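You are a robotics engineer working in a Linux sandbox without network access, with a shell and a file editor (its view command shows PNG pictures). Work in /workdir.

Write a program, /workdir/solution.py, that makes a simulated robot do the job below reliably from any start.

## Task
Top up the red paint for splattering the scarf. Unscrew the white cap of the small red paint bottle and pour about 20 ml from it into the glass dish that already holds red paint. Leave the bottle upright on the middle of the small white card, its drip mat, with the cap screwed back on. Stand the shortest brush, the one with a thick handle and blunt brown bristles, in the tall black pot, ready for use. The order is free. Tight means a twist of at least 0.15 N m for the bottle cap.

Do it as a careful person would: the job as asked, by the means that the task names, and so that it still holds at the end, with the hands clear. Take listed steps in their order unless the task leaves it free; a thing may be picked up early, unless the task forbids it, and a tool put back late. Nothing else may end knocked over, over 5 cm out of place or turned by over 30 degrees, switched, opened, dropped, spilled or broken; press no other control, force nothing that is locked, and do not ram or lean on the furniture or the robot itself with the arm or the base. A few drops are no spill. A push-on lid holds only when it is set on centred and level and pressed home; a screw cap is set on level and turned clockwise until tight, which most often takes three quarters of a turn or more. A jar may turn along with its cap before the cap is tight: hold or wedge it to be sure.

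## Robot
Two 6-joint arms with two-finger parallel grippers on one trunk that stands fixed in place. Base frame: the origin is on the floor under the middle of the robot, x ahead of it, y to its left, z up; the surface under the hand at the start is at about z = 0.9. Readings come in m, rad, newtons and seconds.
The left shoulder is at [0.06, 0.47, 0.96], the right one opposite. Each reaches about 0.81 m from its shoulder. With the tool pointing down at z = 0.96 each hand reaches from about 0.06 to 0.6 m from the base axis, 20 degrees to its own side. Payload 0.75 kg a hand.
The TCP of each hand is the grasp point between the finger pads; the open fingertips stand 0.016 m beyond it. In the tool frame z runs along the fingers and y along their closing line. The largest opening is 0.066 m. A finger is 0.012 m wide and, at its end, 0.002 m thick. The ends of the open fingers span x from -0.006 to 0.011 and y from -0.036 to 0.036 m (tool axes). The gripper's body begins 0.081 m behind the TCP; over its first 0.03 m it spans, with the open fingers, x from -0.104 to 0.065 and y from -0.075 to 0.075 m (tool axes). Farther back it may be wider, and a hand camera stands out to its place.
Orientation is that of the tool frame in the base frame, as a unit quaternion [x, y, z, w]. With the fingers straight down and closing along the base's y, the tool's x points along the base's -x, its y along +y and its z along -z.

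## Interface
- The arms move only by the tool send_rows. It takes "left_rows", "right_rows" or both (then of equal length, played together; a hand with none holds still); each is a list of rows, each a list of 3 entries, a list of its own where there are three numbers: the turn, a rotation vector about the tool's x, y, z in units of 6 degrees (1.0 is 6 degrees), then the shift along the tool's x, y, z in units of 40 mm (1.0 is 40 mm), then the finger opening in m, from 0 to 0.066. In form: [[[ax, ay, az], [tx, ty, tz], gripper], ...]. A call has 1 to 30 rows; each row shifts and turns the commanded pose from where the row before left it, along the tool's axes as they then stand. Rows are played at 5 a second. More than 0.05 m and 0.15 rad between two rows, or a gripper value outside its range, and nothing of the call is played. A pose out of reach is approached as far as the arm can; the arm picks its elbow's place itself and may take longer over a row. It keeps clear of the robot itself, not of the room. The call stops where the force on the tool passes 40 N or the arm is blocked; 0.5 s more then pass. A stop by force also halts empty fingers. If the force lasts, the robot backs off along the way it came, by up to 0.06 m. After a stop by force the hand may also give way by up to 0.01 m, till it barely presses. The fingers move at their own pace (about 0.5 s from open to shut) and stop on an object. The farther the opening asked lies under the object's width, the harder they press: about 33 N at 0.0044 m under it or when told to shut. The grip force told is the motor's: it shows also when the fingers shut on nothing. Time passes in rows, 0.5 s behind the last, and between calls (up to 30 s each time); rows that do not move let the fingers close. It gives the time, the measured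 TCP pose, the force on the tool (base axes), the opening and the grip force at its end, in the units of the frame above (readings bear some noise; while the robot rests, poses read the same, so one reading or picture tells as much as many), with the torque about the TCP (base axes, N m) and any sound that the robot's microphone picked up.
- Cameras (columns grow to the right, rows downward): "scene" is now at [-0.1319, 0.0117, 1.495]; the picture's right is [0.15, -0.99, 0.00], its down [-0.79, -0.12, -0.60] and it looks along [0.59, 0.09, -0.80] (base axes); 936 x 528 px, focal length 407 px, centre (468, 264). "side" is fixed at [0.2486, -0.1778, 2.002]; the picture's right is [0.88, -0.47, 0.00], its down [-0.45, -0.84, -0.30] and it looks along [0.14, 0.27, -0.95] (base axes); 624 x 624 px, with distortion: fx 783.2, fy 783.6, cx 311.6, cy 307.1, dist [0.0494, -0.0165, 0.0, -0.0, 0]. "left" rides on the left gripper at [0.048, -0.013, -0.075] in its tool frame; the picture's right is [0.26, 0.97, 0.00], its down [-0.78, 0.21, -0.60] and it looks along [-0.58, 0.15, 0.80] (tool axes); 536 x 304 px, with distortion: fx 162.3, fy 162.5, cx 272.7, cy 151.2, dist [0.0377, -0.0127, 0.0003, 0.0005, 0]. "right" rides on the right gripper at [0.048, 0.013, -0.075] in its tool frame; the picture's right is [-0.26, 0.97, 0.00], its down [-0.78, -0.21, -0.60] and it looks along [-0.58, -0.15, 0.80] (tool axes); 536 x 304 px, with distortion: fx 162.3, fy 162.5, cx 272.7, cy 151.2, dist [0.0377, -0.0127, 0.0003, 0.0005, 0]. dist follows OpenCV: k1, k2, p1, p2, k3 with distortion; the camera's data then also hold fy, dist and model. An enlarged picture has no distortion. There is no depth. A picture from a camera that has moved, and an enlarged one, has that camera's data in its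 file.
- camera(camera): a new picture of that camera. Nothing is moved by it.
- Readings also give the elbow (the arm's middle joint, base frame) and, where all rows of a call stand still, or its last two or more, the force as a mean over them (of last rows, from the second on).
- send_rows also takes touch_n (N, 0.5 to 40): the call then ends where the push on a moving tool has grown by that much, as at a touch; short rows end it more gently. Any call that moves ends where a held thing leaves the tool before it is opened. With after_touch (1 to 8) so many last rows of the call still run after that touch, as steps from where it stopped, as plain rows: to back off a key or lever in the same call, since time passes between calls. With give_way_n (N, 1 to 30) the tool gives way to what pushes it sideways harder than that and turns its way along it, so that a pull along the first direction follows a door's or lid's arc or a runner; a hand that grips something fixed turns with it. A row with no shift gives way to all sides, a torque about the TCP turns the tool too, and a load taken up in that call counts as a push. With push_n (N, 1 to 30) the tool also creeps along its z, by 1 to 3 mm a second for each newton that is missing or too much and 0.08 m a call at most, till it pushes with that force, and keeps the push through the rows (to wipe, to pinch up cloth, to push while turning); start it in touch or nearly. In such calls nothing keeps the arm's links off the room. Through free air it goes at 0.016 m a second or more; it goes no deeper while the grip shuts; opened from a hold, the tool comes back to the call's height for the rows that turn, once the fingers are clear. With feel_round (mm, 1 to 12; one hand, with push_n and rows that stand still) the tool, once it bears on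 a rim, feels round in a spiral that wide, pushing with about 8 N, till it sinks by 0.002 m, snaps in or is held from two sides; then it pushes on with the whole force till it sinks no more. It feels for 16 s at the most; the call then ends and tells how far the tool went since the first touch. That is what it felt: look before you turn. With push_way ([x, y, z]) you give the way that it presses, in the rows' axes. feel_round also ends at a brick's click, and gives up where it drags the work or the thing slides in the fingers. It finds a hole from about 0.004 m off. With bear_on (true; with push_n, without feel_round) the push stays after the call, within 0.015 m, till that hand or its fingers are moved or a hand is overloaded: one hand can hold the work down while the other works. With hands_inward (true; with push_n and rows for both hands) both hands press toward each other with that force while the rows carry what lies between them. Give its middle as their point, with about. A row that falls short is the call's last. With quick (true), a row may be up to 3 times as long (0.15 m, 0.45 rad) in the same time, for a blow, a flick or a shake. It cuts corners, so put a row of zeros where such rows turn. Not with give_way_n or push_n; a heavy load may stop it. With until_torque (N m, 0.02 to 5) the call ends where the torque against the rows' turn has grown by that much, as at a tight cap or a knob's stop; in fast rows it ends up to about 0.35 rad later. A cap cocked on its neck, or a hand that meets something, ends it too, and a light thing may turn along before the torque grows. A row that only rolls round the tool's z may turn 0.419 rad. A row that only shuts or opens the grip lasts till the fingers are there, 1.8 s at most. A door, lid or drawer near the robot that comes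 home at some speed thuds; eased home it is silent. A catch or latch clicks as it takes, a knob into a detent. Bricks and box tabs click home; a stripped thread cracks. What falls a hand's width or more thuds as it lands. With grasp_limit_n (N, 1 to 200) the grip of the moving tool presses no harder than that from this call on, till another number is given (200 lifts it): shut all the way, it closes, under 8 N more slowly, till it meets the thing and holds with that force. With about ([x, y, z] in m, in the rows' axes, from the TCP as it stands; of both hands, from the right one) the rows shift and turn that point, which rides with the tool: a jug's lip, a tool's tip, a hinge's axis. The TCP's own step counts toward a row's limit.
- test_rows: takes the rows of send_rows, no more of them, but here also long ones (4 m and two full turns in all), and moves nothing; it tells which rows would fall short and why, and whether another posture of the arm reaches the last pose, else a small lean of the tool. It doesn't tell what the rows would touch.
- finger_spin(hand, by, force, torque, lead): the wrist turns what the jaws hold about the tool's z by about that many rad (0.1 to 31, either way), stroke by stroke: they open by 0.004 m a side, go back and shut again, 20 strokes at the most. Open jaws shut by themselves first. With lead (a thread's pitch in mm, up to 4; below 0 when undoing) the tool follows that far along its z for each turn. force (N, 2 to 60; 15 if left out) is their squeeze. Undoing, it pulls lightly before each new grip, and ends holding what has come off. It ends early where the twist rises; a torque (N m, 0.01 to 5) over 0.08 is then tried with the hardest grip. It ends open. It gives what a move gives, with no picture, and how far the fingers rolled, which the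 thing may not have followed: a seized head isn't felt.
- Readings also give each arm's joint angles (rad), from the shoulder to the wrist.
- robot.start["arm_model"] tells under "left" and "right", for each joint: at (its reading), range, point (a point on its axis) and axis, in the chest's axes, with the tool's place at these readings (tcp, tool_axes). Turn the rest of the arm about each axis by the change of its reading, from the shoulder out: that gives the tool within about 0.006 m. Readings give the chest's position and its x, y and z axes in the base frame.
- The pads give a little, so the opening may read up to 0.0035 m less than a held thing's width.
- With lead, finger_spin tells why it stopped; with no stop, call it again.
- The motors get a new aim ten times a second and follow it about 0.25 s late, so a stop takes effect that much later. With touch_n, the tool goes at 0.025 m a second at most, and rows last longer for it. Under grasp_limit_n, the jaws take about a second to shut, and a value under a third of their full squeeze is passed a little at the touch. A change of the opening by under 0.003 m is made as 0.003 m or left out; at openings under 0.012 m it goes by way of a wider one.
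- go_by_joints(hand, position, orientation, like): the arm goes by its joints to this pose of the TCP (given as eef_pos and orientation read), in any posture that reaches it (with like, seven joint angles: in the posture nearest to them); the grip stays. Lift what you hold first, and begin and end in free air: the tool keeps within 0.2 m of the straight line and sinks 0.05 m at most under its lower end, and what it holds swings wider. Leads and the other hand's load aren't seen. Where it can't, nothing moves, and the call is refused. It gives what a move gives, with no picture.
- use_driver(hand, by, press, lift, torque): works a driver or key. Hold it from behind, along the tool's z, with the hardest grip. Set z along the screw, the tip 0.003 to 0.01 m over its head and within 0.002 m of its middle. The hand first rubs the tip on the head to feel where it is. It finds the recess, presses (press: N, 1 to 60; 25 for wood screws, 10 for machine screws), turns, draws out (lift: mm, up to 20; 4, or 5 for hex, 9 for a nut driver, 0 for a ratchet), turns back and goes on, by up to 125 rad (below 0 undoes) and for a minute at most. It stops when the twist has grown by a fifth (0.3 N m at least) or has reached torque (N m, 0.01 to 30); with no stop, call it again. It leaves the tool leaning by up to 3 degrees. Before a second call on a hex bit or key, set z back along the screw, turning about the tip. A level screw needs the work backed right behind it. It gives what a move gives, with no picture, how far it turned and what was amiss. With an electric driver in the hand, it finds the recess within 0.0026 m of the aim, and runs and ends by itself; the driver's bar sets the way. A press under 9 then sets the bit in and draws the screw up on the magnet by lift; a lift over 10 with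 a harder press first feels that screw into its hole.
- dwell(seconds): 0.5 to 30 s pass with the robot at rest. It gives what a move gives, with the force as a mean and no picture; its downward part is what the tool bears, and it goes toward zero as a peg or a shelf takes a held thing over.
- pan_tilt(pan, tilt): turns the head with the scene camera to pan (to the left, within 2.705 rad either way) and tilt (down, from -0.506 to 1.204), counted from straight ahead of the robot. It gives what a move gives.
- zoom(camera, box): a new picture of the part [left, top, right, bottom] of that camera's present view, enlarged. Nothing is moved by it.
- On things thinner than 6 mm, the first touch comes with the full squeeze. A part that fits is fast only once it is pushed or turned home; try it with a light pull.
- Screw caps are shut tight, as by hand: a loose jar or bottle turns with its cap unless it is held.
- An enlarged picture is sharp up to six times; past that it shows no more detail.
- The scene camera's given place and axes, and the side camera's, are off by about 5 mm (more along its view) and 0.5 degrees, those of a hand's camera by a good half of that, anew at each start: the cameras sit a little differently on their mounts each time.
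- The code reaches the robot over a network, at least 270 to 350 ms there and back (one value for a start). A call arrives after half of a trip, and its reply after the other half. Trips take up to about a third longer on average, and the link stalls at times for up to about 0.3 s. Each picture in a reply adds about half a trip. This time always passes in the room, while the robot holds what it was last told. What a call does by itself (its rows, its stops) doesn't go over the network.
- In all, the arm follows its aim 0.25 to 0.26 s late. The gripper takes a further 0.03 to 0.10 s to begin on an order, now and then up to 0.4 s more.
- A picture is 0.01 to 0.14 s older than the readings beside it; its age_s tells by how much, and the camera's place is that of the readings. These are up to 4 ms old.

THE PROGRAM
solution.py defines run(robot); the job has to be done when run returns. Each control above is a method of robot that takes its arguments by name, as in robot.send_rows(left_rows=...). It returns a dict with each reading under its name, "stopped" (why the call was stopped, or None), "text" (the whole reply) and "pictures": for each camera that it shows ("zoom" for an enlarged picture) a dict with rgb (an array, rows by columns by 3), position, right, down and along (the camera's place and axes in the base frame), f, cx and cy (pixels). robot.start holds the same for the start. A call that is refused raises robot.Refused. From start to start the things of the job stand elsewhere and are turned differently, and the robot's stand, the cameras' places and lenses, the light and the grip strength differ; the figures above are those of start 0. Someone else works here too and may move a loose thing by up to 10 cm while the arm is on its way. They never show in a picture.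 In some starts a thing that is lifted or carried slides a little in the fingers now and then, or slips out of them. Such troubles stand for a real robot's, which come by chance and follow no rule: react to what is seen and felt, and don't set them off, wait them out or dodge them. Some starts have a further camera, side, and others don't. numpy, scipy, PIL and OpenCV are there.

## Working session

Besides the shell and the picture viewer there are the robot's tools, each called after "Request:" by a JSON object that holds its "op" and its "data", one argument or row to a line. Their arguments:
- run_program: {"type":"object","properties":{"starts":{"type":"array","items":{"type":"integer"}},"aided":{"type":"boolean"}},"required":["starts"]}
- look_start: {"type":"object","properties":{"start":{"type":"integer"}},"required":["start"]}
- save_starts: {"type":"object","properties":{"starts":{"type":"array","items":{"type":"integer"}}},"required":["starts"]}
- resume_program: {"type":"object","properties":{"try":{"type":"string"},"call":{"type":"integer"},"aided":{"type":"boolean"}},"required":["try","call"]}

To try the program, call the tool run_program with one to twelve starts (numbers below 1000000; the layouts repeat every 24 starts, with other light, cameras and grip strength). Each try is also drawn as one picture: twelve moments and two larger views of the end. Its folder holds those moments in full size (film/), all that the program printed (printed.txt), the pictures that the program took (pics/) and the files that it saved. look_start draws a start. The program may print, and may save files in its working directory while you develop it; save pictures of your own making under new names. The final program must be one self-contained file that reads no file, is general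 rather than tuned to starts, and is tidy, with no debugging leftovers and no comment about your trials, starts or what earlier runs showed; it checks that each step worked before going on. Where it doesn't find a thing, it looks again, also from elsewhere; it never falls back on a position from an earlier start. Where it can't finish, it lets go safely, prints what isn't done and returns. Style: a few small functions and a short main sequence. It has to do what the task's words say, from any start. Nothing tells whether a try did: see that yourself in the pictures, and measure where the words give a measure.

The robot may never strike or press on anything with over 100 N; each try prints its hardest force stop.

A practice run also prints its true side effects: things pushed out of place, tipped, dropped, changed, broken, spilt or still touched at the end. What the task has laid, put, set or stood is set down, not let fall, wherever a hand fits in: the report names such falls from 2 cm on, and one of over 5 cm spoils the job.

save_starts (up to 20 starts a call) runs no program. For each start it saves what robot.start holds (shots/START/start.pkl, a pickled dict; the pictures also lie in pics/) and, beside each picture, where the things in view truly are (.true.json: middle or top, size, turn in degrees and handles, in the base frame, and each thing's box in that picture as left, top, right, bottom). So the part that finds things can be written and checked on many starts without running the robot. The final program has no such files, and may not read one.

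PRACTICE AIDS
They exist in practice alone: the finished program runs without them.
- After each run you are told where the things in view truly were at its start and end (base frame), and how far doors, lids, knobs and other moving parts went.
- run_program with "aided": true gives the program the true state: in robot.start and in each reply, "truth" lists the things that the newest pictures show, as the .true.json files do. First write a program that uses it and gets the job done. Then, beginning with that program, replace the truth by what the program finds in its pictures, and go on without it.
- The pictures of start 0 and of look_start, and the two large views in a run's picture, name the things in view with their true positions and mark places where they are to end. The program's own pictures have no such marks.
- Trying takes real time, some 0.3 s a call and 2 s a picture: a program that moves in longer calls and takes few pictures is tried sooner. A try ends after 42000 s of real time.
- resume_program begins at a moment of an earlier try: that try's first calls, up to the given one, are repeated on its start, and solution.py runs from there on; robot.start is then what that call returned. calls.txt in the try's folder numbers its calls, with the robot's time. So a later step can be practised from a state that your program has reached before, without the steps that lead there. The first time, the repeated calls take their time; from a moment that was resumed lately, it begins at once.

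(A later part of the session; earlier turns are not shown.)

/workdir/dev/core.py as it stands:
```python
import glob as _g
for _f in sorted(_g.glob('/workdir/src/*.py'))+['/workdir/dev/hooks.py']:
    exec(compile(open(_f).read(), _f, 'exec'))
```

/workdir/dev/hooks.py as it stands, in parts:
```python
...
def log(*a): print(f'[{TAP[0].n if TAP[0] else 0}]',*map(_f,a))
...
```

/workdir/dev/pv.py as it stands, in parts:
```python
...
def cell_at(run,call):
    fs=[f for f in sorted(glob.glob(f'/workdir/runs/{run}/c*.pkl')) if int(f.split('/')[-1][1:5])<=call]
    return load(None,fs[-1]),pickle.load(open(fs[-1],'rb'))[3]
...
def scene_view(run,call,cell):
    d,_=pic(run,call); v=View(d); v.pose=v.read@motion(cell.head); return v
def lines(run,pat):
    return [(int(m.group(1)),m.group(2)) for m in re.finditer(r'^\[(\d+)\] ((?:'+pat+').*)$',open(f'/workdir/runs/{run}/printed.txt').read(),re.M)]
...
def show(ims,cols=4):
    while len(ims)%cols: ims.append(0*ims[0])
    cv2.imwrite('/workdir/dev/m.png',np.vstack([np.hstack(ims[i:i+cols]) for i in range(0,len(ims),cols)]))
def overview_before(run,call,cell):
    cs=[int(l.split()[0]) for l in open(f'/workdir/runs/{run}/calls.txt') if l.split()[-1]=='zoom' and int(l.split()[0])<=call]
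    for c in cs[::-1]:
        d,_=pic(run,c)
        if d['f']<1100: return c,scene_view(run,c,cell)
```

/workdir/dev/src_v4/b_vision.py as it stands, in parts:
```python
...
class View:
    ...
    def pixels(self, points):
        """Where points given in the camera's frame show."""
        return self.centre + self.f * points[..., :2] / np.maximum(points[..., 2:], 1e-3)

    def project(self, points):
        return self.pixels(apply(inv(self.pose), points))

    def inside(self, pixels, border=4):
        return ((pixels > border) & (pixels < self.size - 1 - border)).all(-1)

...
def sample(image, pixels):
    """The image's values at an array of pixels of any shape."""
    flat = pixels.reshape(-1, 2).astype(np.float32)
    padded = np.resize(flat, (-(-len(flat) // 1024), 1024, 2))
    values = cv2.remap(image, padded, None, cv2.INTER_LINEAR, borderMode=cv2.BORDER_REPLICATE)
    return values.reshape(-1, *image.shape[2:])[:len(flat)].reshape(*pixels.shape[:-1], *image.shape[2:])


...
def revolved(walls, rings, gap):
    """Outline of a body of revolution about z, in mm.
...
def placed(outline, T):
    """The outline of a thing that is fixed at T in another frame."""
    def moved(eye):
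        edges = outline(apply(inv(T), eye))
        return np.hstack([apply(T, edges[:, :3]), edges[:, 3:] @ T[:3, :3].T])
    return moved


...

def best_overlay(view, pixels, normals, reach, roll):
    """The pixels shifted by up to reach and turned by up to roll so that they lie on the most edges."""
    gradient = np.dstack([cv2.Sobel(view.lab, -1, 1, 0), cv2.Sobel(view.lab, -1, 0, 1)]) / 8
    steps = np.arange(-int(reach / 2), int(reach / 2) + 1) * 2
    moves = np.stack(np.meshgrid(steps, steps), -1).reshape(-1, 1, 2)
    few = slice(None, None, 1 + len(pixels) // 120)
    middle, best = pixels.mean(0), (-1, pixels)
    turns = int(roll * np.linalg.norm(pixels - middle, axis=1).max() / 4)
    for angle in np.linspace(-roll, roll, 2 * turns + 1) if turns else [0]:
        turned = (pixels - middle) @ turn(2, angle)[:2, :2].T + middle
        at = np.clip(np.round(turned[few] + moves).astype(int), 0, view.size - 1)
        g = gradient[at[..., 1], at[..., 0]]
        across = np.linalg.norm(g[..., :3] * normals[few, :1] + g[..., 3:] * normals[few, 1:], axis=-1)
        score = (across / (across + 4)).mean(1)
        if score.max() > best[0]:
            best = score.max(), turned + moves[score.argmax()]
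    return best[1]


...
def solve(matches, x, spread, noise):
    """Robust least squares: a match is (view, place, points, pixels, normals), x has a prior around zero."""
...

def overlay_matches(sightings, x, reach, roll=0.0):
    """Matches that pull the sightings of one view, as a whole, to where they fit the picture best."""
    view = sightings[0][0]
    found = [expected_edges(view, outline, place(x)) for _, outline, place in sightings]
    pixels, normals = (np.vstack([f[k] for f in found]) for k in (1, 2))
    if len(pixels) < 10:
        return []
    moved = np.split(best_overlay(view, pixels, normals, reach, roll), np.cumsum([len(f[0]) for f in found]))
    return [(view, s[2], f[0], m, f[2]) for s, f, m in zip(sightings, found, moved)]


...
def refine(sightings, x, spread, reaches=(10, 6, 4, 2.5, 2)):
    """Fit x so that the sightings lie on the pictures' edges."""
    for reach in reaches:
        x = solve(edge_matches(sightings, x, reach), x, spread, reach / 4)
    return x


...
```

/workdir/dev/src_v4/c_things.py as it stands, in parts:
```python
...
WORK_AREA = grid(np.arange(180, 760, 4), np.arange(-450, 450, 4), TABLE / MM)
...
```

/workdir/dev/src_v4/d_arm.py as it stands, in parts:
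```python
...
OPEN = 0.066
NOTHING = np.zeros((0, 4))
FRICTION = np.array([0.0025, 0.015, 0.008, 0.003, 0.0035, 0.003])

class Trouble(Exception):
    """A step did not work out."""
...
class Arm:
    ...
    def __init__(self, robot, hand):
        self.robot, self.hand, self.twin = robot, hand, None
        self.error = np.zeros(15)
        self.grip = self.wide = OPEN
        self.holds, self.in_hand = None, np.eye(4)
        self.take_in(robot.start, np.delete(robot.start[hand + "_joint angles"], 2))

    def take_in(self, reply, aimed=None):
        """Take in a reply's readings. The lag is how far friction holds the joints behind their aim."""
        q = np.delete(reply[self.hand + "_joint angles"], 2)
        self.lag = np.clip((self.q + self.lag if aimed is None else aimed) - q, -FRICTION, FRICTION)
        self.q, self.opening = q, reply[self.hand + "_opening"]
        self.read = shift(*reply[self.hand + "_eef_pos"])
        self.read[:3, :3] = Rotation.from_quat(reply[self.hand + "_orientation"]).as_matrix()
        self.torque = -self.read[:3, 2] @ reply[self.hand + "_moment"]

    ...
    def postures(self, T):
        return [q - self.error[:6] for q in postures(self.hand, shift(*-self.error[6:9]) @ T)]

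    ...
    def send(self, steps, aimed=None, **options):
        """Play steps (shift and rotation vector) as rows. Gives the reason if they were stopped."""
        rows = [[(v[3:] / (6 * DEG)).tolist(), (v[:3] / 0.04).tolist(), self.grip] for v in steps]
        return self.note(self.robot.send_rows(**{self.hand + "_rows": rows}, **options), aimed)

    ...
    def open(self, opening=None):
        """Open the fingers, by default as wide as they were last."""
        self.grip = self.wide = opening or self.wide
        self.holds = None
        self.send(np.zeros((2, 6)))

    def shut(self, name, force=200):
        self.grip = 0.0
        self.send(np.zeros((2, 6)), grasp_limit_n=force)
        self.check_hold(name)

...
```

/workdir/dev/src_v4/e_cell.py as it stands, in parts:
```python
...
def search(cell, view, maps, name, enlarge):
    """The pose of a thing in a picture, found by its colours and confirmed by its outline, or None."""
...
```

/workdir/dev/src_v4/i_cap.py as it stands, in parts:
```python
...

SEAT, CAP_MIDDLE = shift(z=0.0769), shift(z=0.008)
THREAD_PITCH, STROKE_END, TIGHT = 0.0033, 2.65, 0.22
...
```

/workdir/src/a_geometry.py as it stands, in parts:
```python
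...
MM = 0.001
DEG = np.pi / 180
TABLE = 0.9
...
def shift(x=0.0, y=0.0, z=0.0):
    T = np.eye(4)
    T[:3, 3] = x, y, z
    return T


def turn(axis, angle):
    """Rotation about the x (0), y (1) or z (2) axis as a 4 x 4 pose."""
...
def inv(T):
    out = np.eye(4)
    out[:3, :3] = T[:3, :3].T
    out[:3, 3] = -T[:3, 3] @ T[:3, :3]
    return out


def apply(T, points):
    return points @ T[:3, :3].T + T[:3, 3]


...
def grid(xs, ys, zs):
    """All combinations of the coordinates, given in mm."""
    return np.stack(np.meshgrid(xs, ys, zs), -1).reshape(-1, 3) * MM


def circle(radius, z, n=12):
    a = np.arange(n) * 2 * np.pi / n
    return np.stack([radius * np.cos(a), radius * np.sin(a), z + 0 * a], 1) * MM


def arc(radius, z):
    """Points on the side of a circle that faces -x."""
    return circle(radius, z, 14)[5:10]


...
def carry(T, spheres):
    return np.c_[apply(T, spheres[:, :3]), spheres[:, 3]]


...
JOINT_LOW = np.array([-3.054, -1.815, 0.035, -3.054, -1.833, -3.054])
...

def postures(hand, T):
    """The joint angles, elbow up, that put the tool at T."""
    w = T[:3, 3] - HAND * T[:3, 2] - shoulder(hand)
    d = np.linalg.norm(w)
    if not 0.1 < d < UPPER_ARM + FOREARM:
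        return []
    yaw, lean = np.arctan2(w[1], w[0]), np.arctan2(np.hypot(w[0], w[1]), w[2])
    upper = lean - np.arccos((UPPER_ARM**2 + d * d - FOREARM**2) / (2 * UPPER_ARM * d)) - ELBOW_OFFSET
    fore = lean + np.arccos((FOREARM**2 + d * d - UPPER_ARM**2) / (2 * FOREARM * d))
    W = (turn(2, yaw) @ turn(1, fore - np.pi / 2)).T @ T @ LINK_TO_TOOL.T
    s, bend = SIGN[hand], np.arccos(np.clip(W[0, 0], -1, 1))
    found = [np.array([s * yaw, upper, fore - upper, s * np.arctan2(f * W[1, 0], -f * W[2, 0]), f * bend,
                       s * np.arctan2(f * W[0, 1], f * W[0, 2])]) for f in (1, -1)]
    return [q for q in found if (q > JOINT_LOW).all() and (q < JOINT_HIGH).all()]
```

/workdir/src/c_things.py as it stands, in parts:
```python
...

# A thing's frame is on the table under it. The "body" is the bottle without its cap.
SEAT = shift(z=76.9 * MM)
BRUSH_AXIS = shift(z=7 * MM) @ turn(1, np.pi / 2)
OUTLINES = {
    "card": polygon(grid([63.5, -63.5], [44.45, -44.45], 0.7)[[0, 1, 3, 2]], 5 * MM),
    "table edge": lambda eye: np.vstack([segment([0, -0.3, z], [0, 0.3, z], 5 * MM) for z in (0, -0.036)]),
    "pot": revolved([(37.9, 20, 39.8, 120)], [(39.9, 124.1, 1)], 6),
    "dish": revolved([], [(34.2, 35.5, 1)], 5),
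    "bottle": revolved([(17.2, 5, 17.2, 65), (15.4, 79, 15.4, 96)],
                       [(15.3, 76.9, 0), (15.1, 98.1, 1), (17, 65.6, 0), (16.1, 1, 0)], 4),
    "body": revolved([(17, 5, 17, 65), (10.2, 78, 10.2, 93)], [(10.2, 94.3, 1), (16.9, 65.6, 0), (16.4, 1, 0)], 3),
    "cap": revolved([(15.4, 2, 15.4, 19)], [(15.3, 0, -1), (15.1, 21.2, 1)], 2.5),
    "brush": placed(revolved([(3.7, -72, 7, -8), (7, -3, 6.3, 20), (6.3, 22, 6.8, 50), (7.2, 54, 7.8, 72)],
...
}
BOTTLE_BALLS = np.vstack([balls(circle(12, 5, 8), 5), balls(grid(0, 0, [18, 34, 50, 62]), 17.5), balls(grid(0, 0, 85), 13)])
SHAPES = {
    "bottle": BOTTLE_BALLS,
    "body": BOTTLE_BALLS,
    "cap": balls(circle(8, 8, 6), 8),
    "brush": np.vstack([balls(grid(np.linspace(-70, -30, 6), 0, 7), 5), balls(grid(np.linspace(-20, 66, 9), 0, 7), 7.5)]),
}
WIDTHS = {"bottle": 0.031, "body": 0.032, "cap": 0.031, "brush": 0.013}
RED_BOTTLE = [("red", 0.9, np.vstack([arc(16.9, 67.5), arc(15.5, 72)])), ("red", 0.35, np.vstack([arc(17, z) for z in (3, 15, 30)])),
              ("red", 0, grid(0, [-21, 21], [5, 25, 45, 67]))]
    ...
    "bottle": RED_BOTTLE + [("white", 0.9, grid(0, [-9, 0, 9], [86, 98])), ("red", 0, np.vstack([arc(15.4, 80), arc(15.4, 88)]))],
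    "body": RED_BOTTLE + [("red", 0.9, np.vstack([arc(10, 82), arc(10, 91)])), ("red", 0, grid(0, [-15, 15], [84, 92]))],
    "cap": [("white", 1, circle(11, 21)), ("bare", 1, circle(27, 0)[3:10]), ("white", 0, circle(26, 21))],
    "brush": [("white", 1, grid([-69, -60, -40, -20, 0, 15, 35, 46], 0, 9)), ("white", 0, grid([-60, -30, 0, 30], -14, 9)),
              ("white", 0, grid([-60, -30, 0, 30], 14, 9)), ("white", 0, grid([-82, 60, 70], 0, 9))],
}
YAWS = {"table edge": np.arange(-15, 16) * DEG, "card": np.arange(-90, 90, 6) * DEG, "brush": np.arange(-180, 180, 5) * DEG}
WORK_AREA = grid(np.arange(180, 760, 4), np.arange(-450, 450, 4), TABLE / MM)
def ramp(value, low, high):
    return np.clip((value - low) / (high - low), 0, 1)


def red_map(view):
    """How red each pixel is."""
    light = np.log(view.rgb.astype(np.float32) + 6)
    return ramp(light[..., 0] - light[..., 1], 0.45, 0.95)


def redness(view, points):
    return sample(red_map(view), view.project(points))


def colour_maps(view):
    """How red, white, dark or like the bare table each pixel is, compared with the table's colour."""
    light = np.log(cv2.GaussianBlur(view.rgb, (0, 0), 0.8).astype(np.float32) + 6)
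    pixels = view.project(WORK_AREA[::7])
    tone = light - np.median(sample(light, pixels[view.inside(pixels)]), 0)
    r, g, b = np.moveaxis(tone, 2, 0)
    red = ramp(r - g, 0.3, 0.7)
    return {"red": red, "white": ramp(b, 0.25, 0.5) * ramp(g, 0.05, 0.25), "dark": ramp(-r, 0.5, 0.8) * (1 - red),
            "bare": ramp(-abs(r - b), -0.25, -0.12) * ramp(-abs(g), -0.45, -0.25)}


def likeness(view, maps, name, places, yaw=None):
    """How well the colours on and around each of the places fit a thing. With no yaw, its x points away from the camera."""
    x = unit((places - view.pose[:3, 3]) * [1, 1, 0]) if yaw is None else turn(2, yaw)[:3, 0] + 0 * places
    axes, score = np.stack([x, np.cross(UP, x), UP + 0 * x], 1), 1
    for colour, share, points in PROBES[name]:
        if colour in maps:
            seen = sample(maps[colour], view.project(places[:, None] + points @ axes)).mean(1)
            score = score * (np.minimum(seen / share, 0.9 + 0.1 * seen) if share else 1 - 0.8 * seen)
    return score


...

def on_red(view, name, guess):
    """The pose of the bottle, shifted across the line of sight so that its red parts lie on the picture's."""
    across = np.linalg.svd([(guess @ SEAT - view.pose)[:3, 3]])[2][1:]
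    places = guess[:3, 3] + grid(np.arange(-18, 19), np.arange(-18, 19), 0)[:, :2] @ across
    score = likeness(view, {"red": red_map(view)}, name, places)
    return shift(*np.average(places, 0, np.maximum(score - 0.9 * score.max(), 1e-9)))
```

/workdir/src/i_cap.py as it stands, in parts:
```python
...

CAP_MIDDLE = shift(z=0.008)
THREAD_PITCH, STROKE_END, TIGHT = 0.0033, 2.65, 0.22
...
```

View /workdir/dev/m.png

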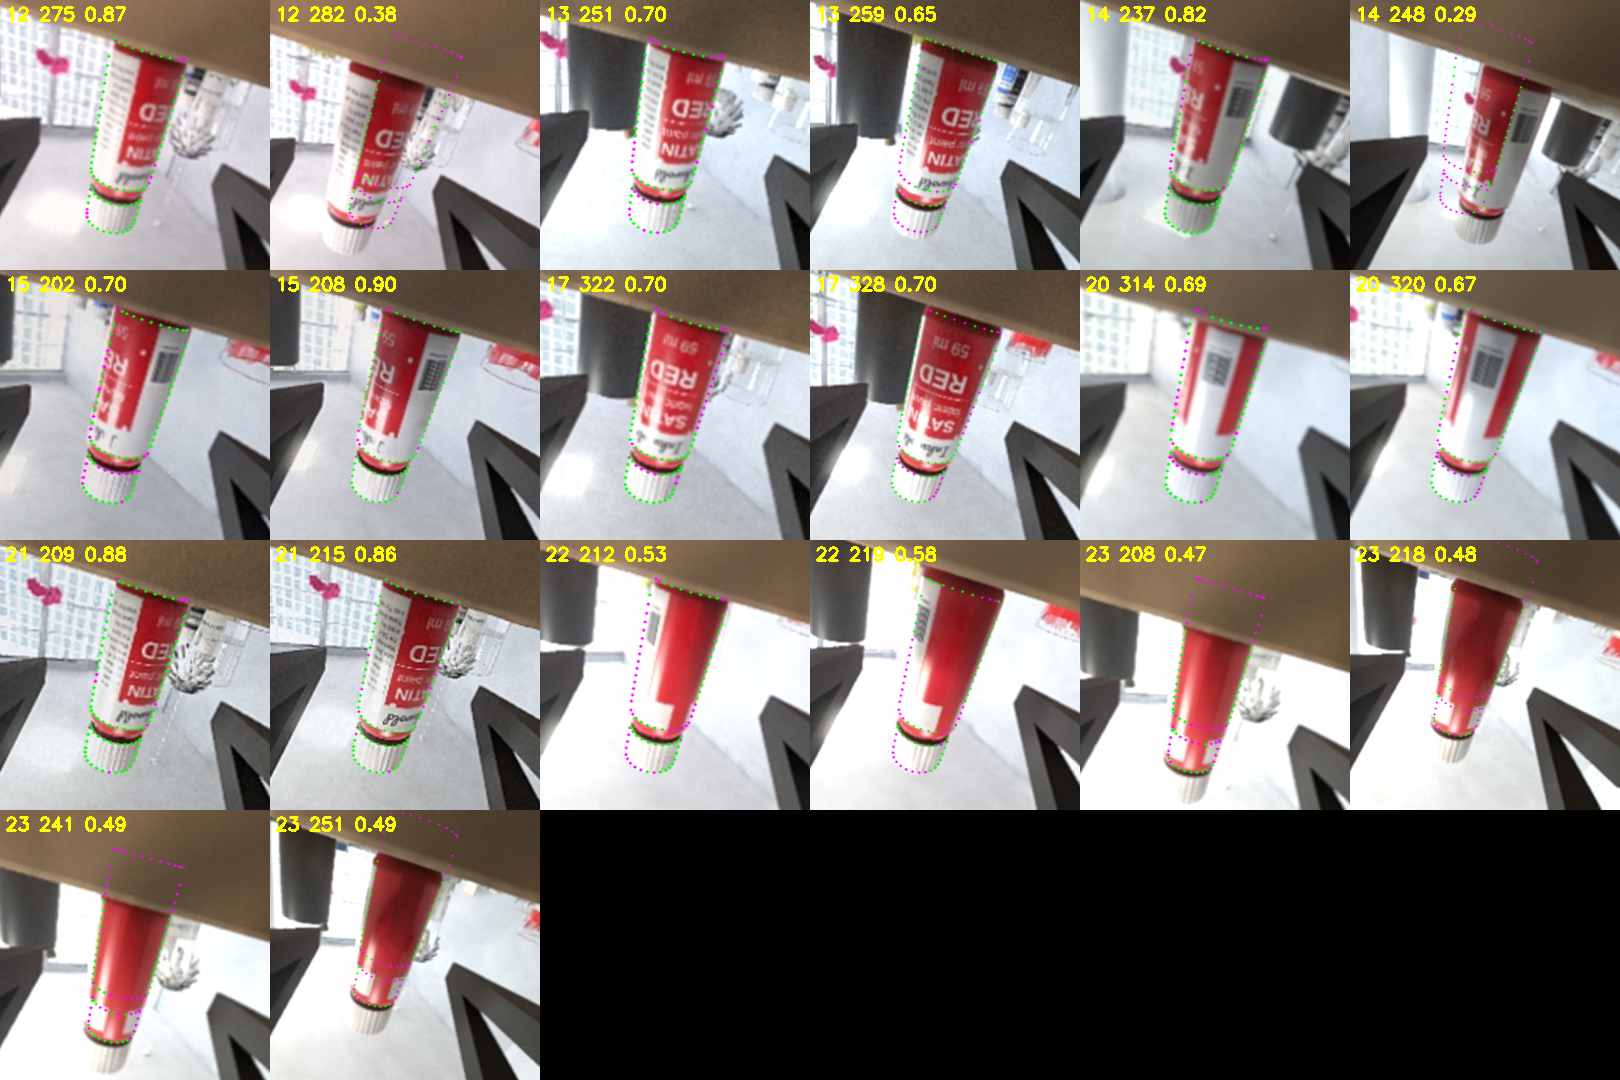

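```bash
cd /workdir && grep 'look bottle\|search bottle' runs/032_start15/printed.txt | sed -n 3,12p; python - <<'E'
p='src/c_things.py'; s=open(p).read()
s=s[:s.index('\n\ndef on_red')]
s=s.replace('''def red_map(view):
    """How red each pixel is."""
    light = np.log(view.rgb.astype(np.float32) + 6)
    return ramp(light[..., 0] - light[..., 1], 0.45, 0.95)


def redness(view, points):
    return sample(red_map(view), view.project(points))
''','''def redness(view, points):
    """How red the picture is at these points."""
    light = np.log(sample(view.rgb, view.project(points)) + 6.0)
    return ramp(light[..., 0] - light[..., 1], 0.45, 0.95)
''')
s=s.replace('''        if colour in maps:
            seen = sample(maps[colour], view.project(places[:, None] + points @ axes)).mean(1)
            score = score * (np.minimum(seen / share, 0.9 + 0.1 * seen) if share else 1 - 0.8 * seen)
''','''        seen = sample(maps[colour], view.project(places[:, None] + points @ axes)).mean(1)
        score = score * (np.minimum(seen / share, 0.9 + 0.1 * seen) if share else 1 - 0.8 * seen)
''').replace('SEAT = shift(z=76.9 * MM)\n','')
open(p,'w').write(s)
p='src/i_cap.py'; s=open(p).read()
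s=s.replace('CAP_MIDDLE = shift(z=0.008)','SEAT, CAP_MIDDLE = shift(z=0.0769), shift(z=0.008)')
open(p,'w').write(s)
p='src/b_vision.py'; s=open(p).read()
s=s.replace('''def best_overlay(view, pixels, normals, reach, roll):
    """The pixels shifted by up to reach and turned by up to roll so that they lie on the most edges."""''','''def best_overlay(view, pixels, normals, reach, roll, scatter):
    """The pixels shifted by up to reach and turned by up to roll so that they lie on the most edges.

    A shift that is unlikely by its covariance, the scatter, has to earn that by more edges.
    """''')
s=s.replace('''    few = slice(None, None, 1 + len(pixels) // 120)
''','''    cost = 0.02 * (moves @ np.linalg.inv(scatter) * moves).sum((1, 2))
    few = slice(None, None, 1 + len(pixels) // 120)
''').replace("score = (across / (across + 4)).mean(1)","score = (across / (across + 4)).mean(1) - cost")
s=s.replace('''def overlay_matches(sightings, x, reach, roll=0.0):''','''def overlay_matches(sightings, x, spread, reach, roll):''')
s=s.replace('''    moved = np.split(best_overlay(view, pixels, normals, reach, roll), np.cumsum([len(f[0]) for f in found]))
''','''    middles = [view.pixels(apply(sightings[0][2](x + dx), found[0][0].mean(0))) for dx in [0, *np.diag(spread)]]
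    steps = np.array(middles[1:]) - middles[0]
    moved = best_overlay(view, pixels, normals, reach, roll, steps.T @ steps + 9 * np.eye(2))
    moved = np.split(moved, np.cumsum([len(f[0]) for f in found]))
''')
open(p,'w').write(s)
E
grep -n "overlay_matches" src/*.py; cat dev/t22.py | head -30; ls runs/*/*.dump | wc -l
```

```text
[87] search bottle 0.7302 [ 0.502 -0.108]
[137] search bottle 0.6963 [ 0.502 -0.108]
[143] look bottle [-1.2 -0.7 -0.  -0.   0.  -0. ] 0.8605
[150] look bottle [ 0.446 -0.316 -0.    -0.     0.     0.   ] 0.8519
[195] search bottle 0.5493 [ 0.281 -0.04 ]
[202] look bottle [ 2.2  0.6 -0.   0.   0.   0. ] 0.7294
[208] look bottle [-0.062  0.158 -0.     0.    -0.    -0.   ] 0.8193
[219] look bottle [-2.3 -0.5  0.   0.   0.  -0. ] 0.8961
[228] look bottle [ 0.552  0.08   0.     0.     0.    -0.   ] 0.9375
[608] search bottle 0.5461 [ 0.281 -0.042]
src/b_vision.py:156:def overlay_matches(sightings, x, spread, reach, roll):
src/e_cell.py:138:        matches = [m for sighting in sightings for m in overlay_matches([sighting], x, reach * share, roll * share)]
src/e_cell.py:272:        y = refine(alone, solve(overlay_matches(alone, y, 50, 7 * DEG), y, loose * [0.3, 0.3, 0.3, 1, 1, 1], 2), loose)
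from core import *
import glob
for run,call in (('025_start4',293),('025_start3',290),('025_start5',251)):
    cell=load(None,glob.glob(f'/workdir/runs/{run}/c{call:04d}*')[0])
    st=pickle.load(open(f'/workdir/shots/{run[-1]}/start.pkl','rb'))
    class R: start=st
    arm=cell.left
    view=View(st['pictures']['left']); mount=inv(Arm(R,'left').read)@view.read
    dish=cell.places['dish']; facing = turn(2, -np.arctan2(*arm.in_hand[2, 1::-1]))
    for heading,lean in ((0,30),(0,45),(-15,0),(0,-30),(-30,60),(15,-60)):
        out=[]
        for tilt in (0,15,30,40,50,60):
            T=arm.tool_for(pour_pose(dish,heading*DEG,lean*DEG,tilt*DEG)@facing)
            view.pose=T@mount
            view.blockers=np.vstack([carry(inv(mount),hand_balls(.032)[:2*len(FINGER)])+[0,0,0,2*MM],carry(inv(mount)@arm.in_hand,BOTTLE_BALLS+[0,0,0,3*MM])])
            paint = apply(dish, np.vstack([circle(radius, 18, 16) for radius in (8, 16, 24)]))
            p=apply(inv(view.pose),paint)
            ok=view.inside(view.project(paint))&(p[:,2]>0)
            out.append((int(ok.sum()),int((ok&~view.hidden(p)).sum())))
        print(run,heading,lean,out)
125
```

```bash
cd /workdir && python - <<'E'
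p='src/e_cell.py'; s=open(p).read()
s=s.replace("overlay_matches([sighting], x, reach * share, roll * share)","overlay_matches([sighting], x, spread, reach * share, roll * share)")
s=s.replace("y = refine(alone, solve(overlay_matches(alone, y, 50, 7 * DEG), y, loose * [0.3, 0.3, 0.3, 1, 1, 1], 2), loose)","y = solve(overlay_matches(alone, y, 3 * loose, 50, 7 * DEG), y, loose * [0.3, 0.3, 0.3, 1, 1, 1], 2)\n        y = refine(alone, y, loose)")
open(p,'w').write(s)
E
cd dev; grep 'search brush\|STOPPED\|^==' ../runs/032_start14/printed.txt | head -12; cat > t27.py <<'E'
from pv import *
ims=[]
for run,c in (('032_start14',[c for c,t in lines('032_start14','search brush') if c>118][0]),('032_start19',185)):
    cell,_=cell_at(run,c); oc,v=overview_before(run,c,cell); print(oc,v.f)
    lab=cv2.cvtColor(v.rgb,cv2.COLOR_RGB2LAB); odd=np.linalg.norm(v.lab-cv2.medianBlur(lab,51),axis=2)
    ims+= [v.rgb[...,::-1],cv2.cvtColor((ramp(odd,3,20)*255).astype(np.uint8),cv2.COLOR_GRAY2BGR)]
show([cv2.resize(i,(820,462)) for i in ims],2)
E
python t27.py
```

```text
== c0000_prepare call 0 t None
[13] search brush 0.9443 [ 0.305 -0.186]
[75] search brush 0.8924 [ 0.308 -0.175]
== c0075_stand_brush call 75 t 176.8
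[87] search brush 0.9296 [ 0.308 -0.175]
[111] send_rows STOPPED: stopped in row 8 (right hand): the held thing left the tool; the commanded pose is now the measured one
== c0118_stand_brush call 118 t 266.2
[131] search brush 0.4584 [0.753 0.048]
== c0133_stand_brush call 133 t 283.7
[146] search brush 0.3995 [0.744 0.048]
== c0148_stand_brush call 148 t 302.8
[161] search brush 0.4659 [0.752 0.048]
122 676.4
178 677.0
```

View /workdir/dev/m.png

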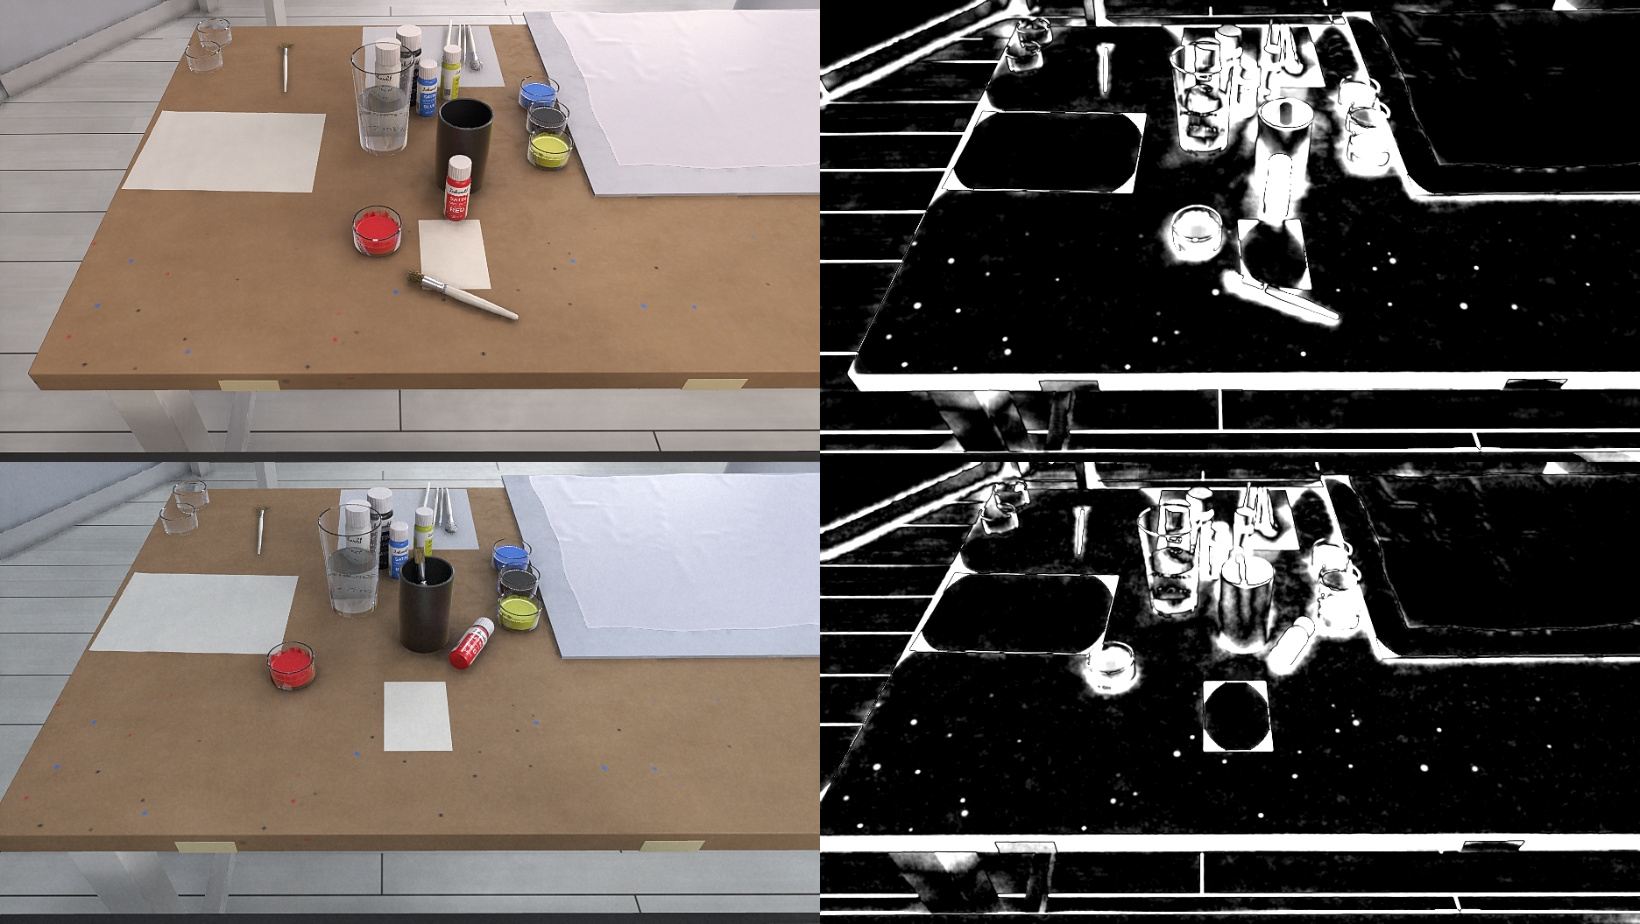

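```bash
cd /workdir/dev && cat > t28.py <<'E'
from pv import *
ims=[]
for s in range(12,24):
    run=f'032_start{s}'; out=[]
    for c,t in lines(run,'in pot')[:3]:
        cell,_=cell_at(run,c); v=scene_view(run,c,cell)
        m=[x for x in lines(run,'search pot') if x[0]<=c][-1][1]; xy=[float(x) for x in re.findall(r'[-\d.]+',m)[1:3]]
        pot=shift(*xy,TABLE)
        mouth = apply(pot, np.vstack([circle(radius, 125, 90) for radius in range(2, 33)]))
        L=sample(v.lab,v.project(mouth))[:,0]
        oc,o=overview_before(run,c,cell); px=o.project(WORK_AREA[::7]); tl=np.median(sample(o.lab,px[o.inside(px)])[:,0])
        ring=np.median(sample(v.lab,v.project(apply(pot,arc(39,60))))[:,0])
        out.append(f'{np.round(np.percentile(L,[50,97,99]))} table {tl:.0f} wall {ring:.0f}')
        if len(out)==2 or s==14: p=v.project(mouth.mean(0)).astype(int); ims.append(cv2.resize(v.rgb[max(0,p[1]-170):p[1]+130,p[0]-150:p[0]+150,::-1],(200,200)))
    print(s,' | '.join(out))
show(ims,7)
E
python t28.py
```

```text
12 [ 8. 26. 27.] table 137 wall 45 | [ 25.  93. 118.] table 137 wall 45
13 [ 8. 17. 18.] table 126 wall 43 | [ 15.  47. 121.] table 126 wall 42
14 [ 9. 17. 18.] table 136 wall 68 | [ 9. 17. 18.] table 137 wall 68 | [ 9. 17. 18.] table 137 wall 67
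15 [ 8. 18. 18.] table 137 wall 54 | [ 21.  83. 127.] table 137 wall 54
16 
17 [ 8. 19. 20.] table 135 wall 49 | [ 8. 19. 20.] table 135 wall 50 | [ 8. 19. 21.] table 135 wall 52
18 [ 9. 20. 21.] table 138 wall 48 | [19. 59. 78.] table 138 wall 46 | [19. 59. 78.] table 138 wall 47
19 [14. 27. 29.] table 129 wall 66 | [ 26. 165. 187.] table 130 wall 65
20 [ 6. 16. 16.] table 130 wall 56 | [14. 46. 63.] table 130 wall 54 | [14. 46. 63.] table 130 wall 55
21 [14. 24. 25.] table 144 wall 42 | [ 26. 118. 124.] table 144 wall 42
22 [10. 25. 26.] table 149 wall 55 | [20. 85. 97.] table 149 wall 55
23 [ 6. 15. 16.] table 125 wall 46 | [15. 51. 95.] table 126 wall 43
```

View /workdir/dev/m.png

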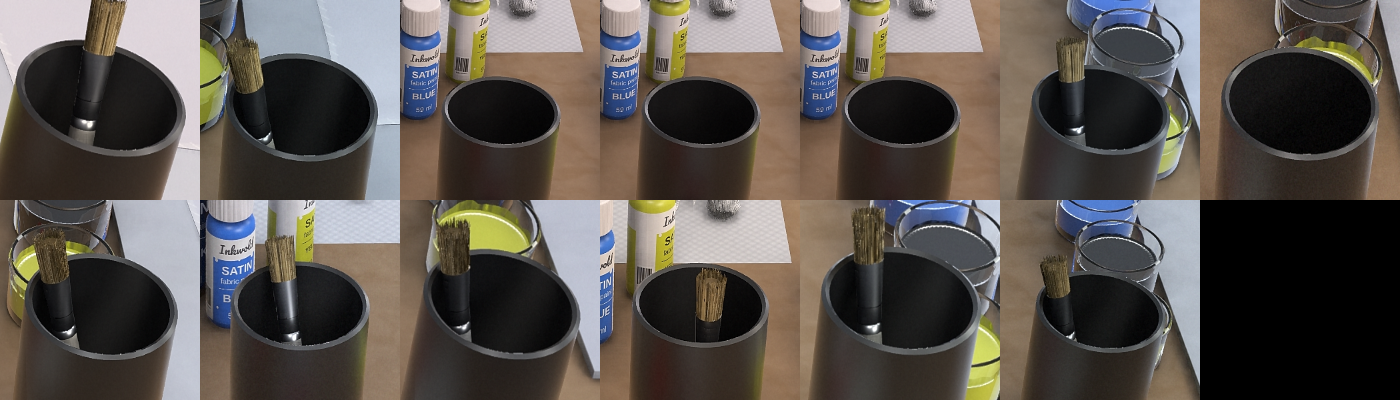

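```bash
cd /workdir && cat > /tmp/ed.py <<'E'
def edit(p,*pairs):
    p='/workdir/src/'+p; s=open(p).read()
    for a,b in zip(pairs[::2],pairs[1::2]):
        assert s.count(a)==1,(p,s.count(a),a)
        s=s.replace(a,b)
    open(p,'w').write(s)
def func(p,name,new,indent=''):
    """replace the function (or method) with this name"""
    import re
    p='/workdir/src/'+p; s=open(p).read()
    m=re.search(r'^'+indent+'def '+name+r'\(.*?(?=^'+(indent+r'(?:def |@)|^\S' if indent else r'(?:def |class |#|[A-Z_, ]+ = )')+r'|\Z)',s,re.M|re.S)
    tail='\n\n' if indent else '\n\n\n'
    s=s[:m.start()]+(new.strip('\n')+tail if new.strip() else '')+s[m.end():]
    open(p,'w').write(s.rstrip('\n')+'\n')
E
cp /tmp/ed.py dev/ed.py; cd dev; python - <<'E'
from ed import *
edit('a_geometry.py',
'''def postures(hand, T):
    """The joint angles, elbow up, that put the tool at T."""''','''def postures(hand, T, offsets):
    """The readings of the joints, elbow up, that put the tool at T when they lie short of the truth by the offsets."""''',
'''    return [q for q in found if (q > JOINT_LOW)''','''    found = [(q - offsets + np.pi) % (2 * np.pi) - np.pi for q in found]
    return [q for q in found if (q > JOINT_LOW)''')
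edit('c_things.py',
'''# A thing's frame is on the table under it. The "body" is the bottle without its cap.
BRUSH_AXIS = shift(z=7 * MM) @ turn(1, np.pi / 2)
''','''# A thing's frame is on the table under it; one that lies has its x along its axis.
BRUSH_AXIS = shift(z=7 * MM) @ turn(1, np.pi / 2)
FALLEN_AXIS = shift(-49 * MM, 0, 17.2 * MM) @ turn(1, np.pi / 2)
GUISES = {"bottle": ("bottle", "open bottle", "fallen bottle")}
''',
'''    "body": revolved([(17, 5''','''    "open bottle": revolved([(17, 5''',
'''(10.2, 78, 10.2, 93)], [(10.2''','''(10.2, 78, 10.2, 93)],
                            [(10.2''',
'''BOTTLE_BALLS = np''','''OUTLINES["fallen bottle"] = placed(OUTLINES["bottle"], FALLEN_AXIS)
BOTTLE_BALLS = np''',
'''    "body": BOTTLE_BALLS,
''','''    "open bottle": BOTTLE_BALLS,
    "fallen bottle": carry(FALLEN_AXIS, BOTTLE_BALLS),
''',
'''WIDTHS = {"bottle": 0.031, "body": 0.032, "cap": 0.031, "brush": 0.013}
''','',
'''    "body": RED_BOTTLE +''','''    "fallen bottle": [("red", 0.9, grid([19, 22], [-8, 0, 8], 30)), ("red", 0.35, grid([-45, -33, -18], [-11, 0, 11], 30)),
                      ("white", 0.9, grid([34, 43], [-8, 0, 8], 26)), ("red", 0, grid([-40, -20, 0, 20], [-24, 24], 17))],
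    "open bottle": RED_BOTTLE +''',
'''    "cap": [("white", 1, circle(11, 21)), ("bare", 1, circle(27, 0)[3:10]), ("white", 0, circle(26, 21))],
    "brush": [("white", 1, grid([-69, -60, -40, -20, 0, 15, 35, 46], 0, 9)), ("white", 0, grid([-60, -30, 0, 30], -14, 9)),
              ("white", 0, grid([-60, -30, 0, 30], 14, 9)), ("white", 0, grid([-82, 60, 70], 0, 9))],
''','''    "cap": [("white", 1, circle(11, 21)), ("new", 0.6, circle(13, 12)), ("new", 0, circle(34, 5))],
    "brush": [("white", 1, grid([-69, -60, -40, -20, 0, 15], 0, 9)), ("white", 0, grid([58, 64, 70], 0, 9)),
              ("new", 0.7, grid([-69, -60, -40, -20, 0, 15, 35, 46], 0, 9)), ("new", 0, grid([-84, -90], 0, 0)),
              ("new", 0, grid([-60, -30, 0, 30], -20, 0)), ("new", 0, grid([-60, -30, 0, 30], 20, 0))],
''',
'''"brush": np.arange(-180, 180, 5) * DEG}''','''
        "brush": np.arange(-180, 180, 5) * DEG, "fallen bottle": np.arange(-180, 180, 8) * DEG}''',
''' * DEG, 
''',''' * DEG,
''')
func('c_things.py','colour_maps','''
def changes(view, earlier):
    """How much each pixel differs from what an earlier picture showed at that spot of the table."""
    corners = grid([300, 600], [-200, 200], TABLE / MM)
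    warp = cv2.getPerspectiveTransform(*(v.project(corners).astype(np.float32) for v in (earlier, view)))
    difference = view.lab - cv2.warpPerspective(earlier.lab, warp, tuple(view.size), borderMode=cv2.BORDER_REPLICATE)
    return ramp(np.linalg.norm(difference - np.median(difference, (0, 1)), axis=2), 7, 16)


def colour_maps(view, earlier=None):
    """How red, white, dark or like the bare table each pixel is, and how new. With nothing earlier, white counts as new."""
    light = np.log(cv2.GaussianBlur(view.rgb, (0, 0), 0.8).astype(np.float32) + 6)
    pixels = view.project(WORK_AREA[::7])
    tone = light - np.median(sample(light, pixels[view.inside(pixels)]), 0)
    r, g, b = np.moveaxis(tone, 2, 0)
    red, white = ramp(r - g, 0.3, 0.7), ramp(b, 0.25, 0.5) * ramp(g, 0.05, 0.25)
    return {"red": red, "white": white, "dark": ramp(-r, 0.5, 0.8) * (1 - red), "new": changes(view, earlier) if earlier else white,
            "bare": ramp(-abs(r - b), -0.25, -0.12) * ramp(-abs(g), -0.45, -0.25)}
''')
edit('d_arm.py',
'''FRICTION = np''','''FINGER_TAPER = 0.35
FRICTION = np''',
'''        self.holds, self.in_hand = None, np.eye(4)
''','''        self.holds, self.in_hand, self.width, self.stand = None, np.eye(4), OPEN, None
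''',
'''        """Take in a reply's readings. The lag is how far friction holds the joints behind their aim."""
''','''        """Take in a reply's readings. The lag is how far friction holds the joints behind their aim.

        The fingers stand in a V, so they close further as a bottle held from the side creeps towards the palm.
        """
        if self.stand is not None:
            self.in_hand = shift(z=(reply[self.hand + "_opening"] - self.opening) / FINGER_TAPER) @ self.in_hand
''',
'''        return [q - self.error[:6] for q in postures(self.hand, shift(*-self.error[6:9]) @ T)]''',
'''        return postures(self.hand, shift(*-self.error[6:9]) @ T, self.error[:6])''',
'''        self.holds = None
        self.send(np.zeros((2, 6)))
''','''        self.holds = self.stand = None
        self.send(np.zeros((2, 6)))
''')
func('d_arm.py','shut','''
    def shut(self, force=200):
        self.grip = 0.0
        self.send(np.zeros((2, 6)), grasp_limit_n=force)
        self.width = self.opening
''','    ')
func('d_arm.py','check_hold','''
    def check_hold(self):
        """Make sure that the shut fingers still have between them what they were shut on."""
        if self.grip or self.opening < max(self.width / 2, 0.004):
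            self.holds = self.stand = None
            raise Trouble(f"the {self.hand} hand holds nothing")
''','    ')
E
tail -25 ../src/d_arm.py
```

```text
        log("sink", self.hand, trail / MM, twist(inv(goal) @ self.pose)[3:] / DEG, trail_text())  #D

    def roll(self, end, pitch=0.0, rate=0.1, **options):
        """Roll the tool towards this reading of its last joint, along a thread, by one call's worth at most."""
        angle = np.clip(end - self.q[5], -30 * rate, 30 * rate)
        count = min(30, int(abs(angle) / rate) + 1)
        step = np.array([0, 0, pitch / (2 * np.pi), 0, 0, 1]) * SIGN[self.hand] * angle / count
        return self.send([step] * count, **options)

    def open(self, opening=None):
        """Open the fingers, by default as wide as they were last."""
        self.grip = self.wide = opening or self.wide
        self.holds = self.stand = None
        self.send(np.zeros((2, 6)))

    def shut(self, force=200):
        self.grip = 0.0
        self.send(np.zeros((2, 6)), grasp_limit_n=force)
        self.width = self.opening

    def check_hold(self):
        """Make sure that the shut fingers still have between them what they were shut on."""
        if self.grip or self.opening < max(self.width / 2, 0.004):
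            self.holds = self.stand = None
            raise Trouble(f"the {self.hand} hand holds nothing")
```

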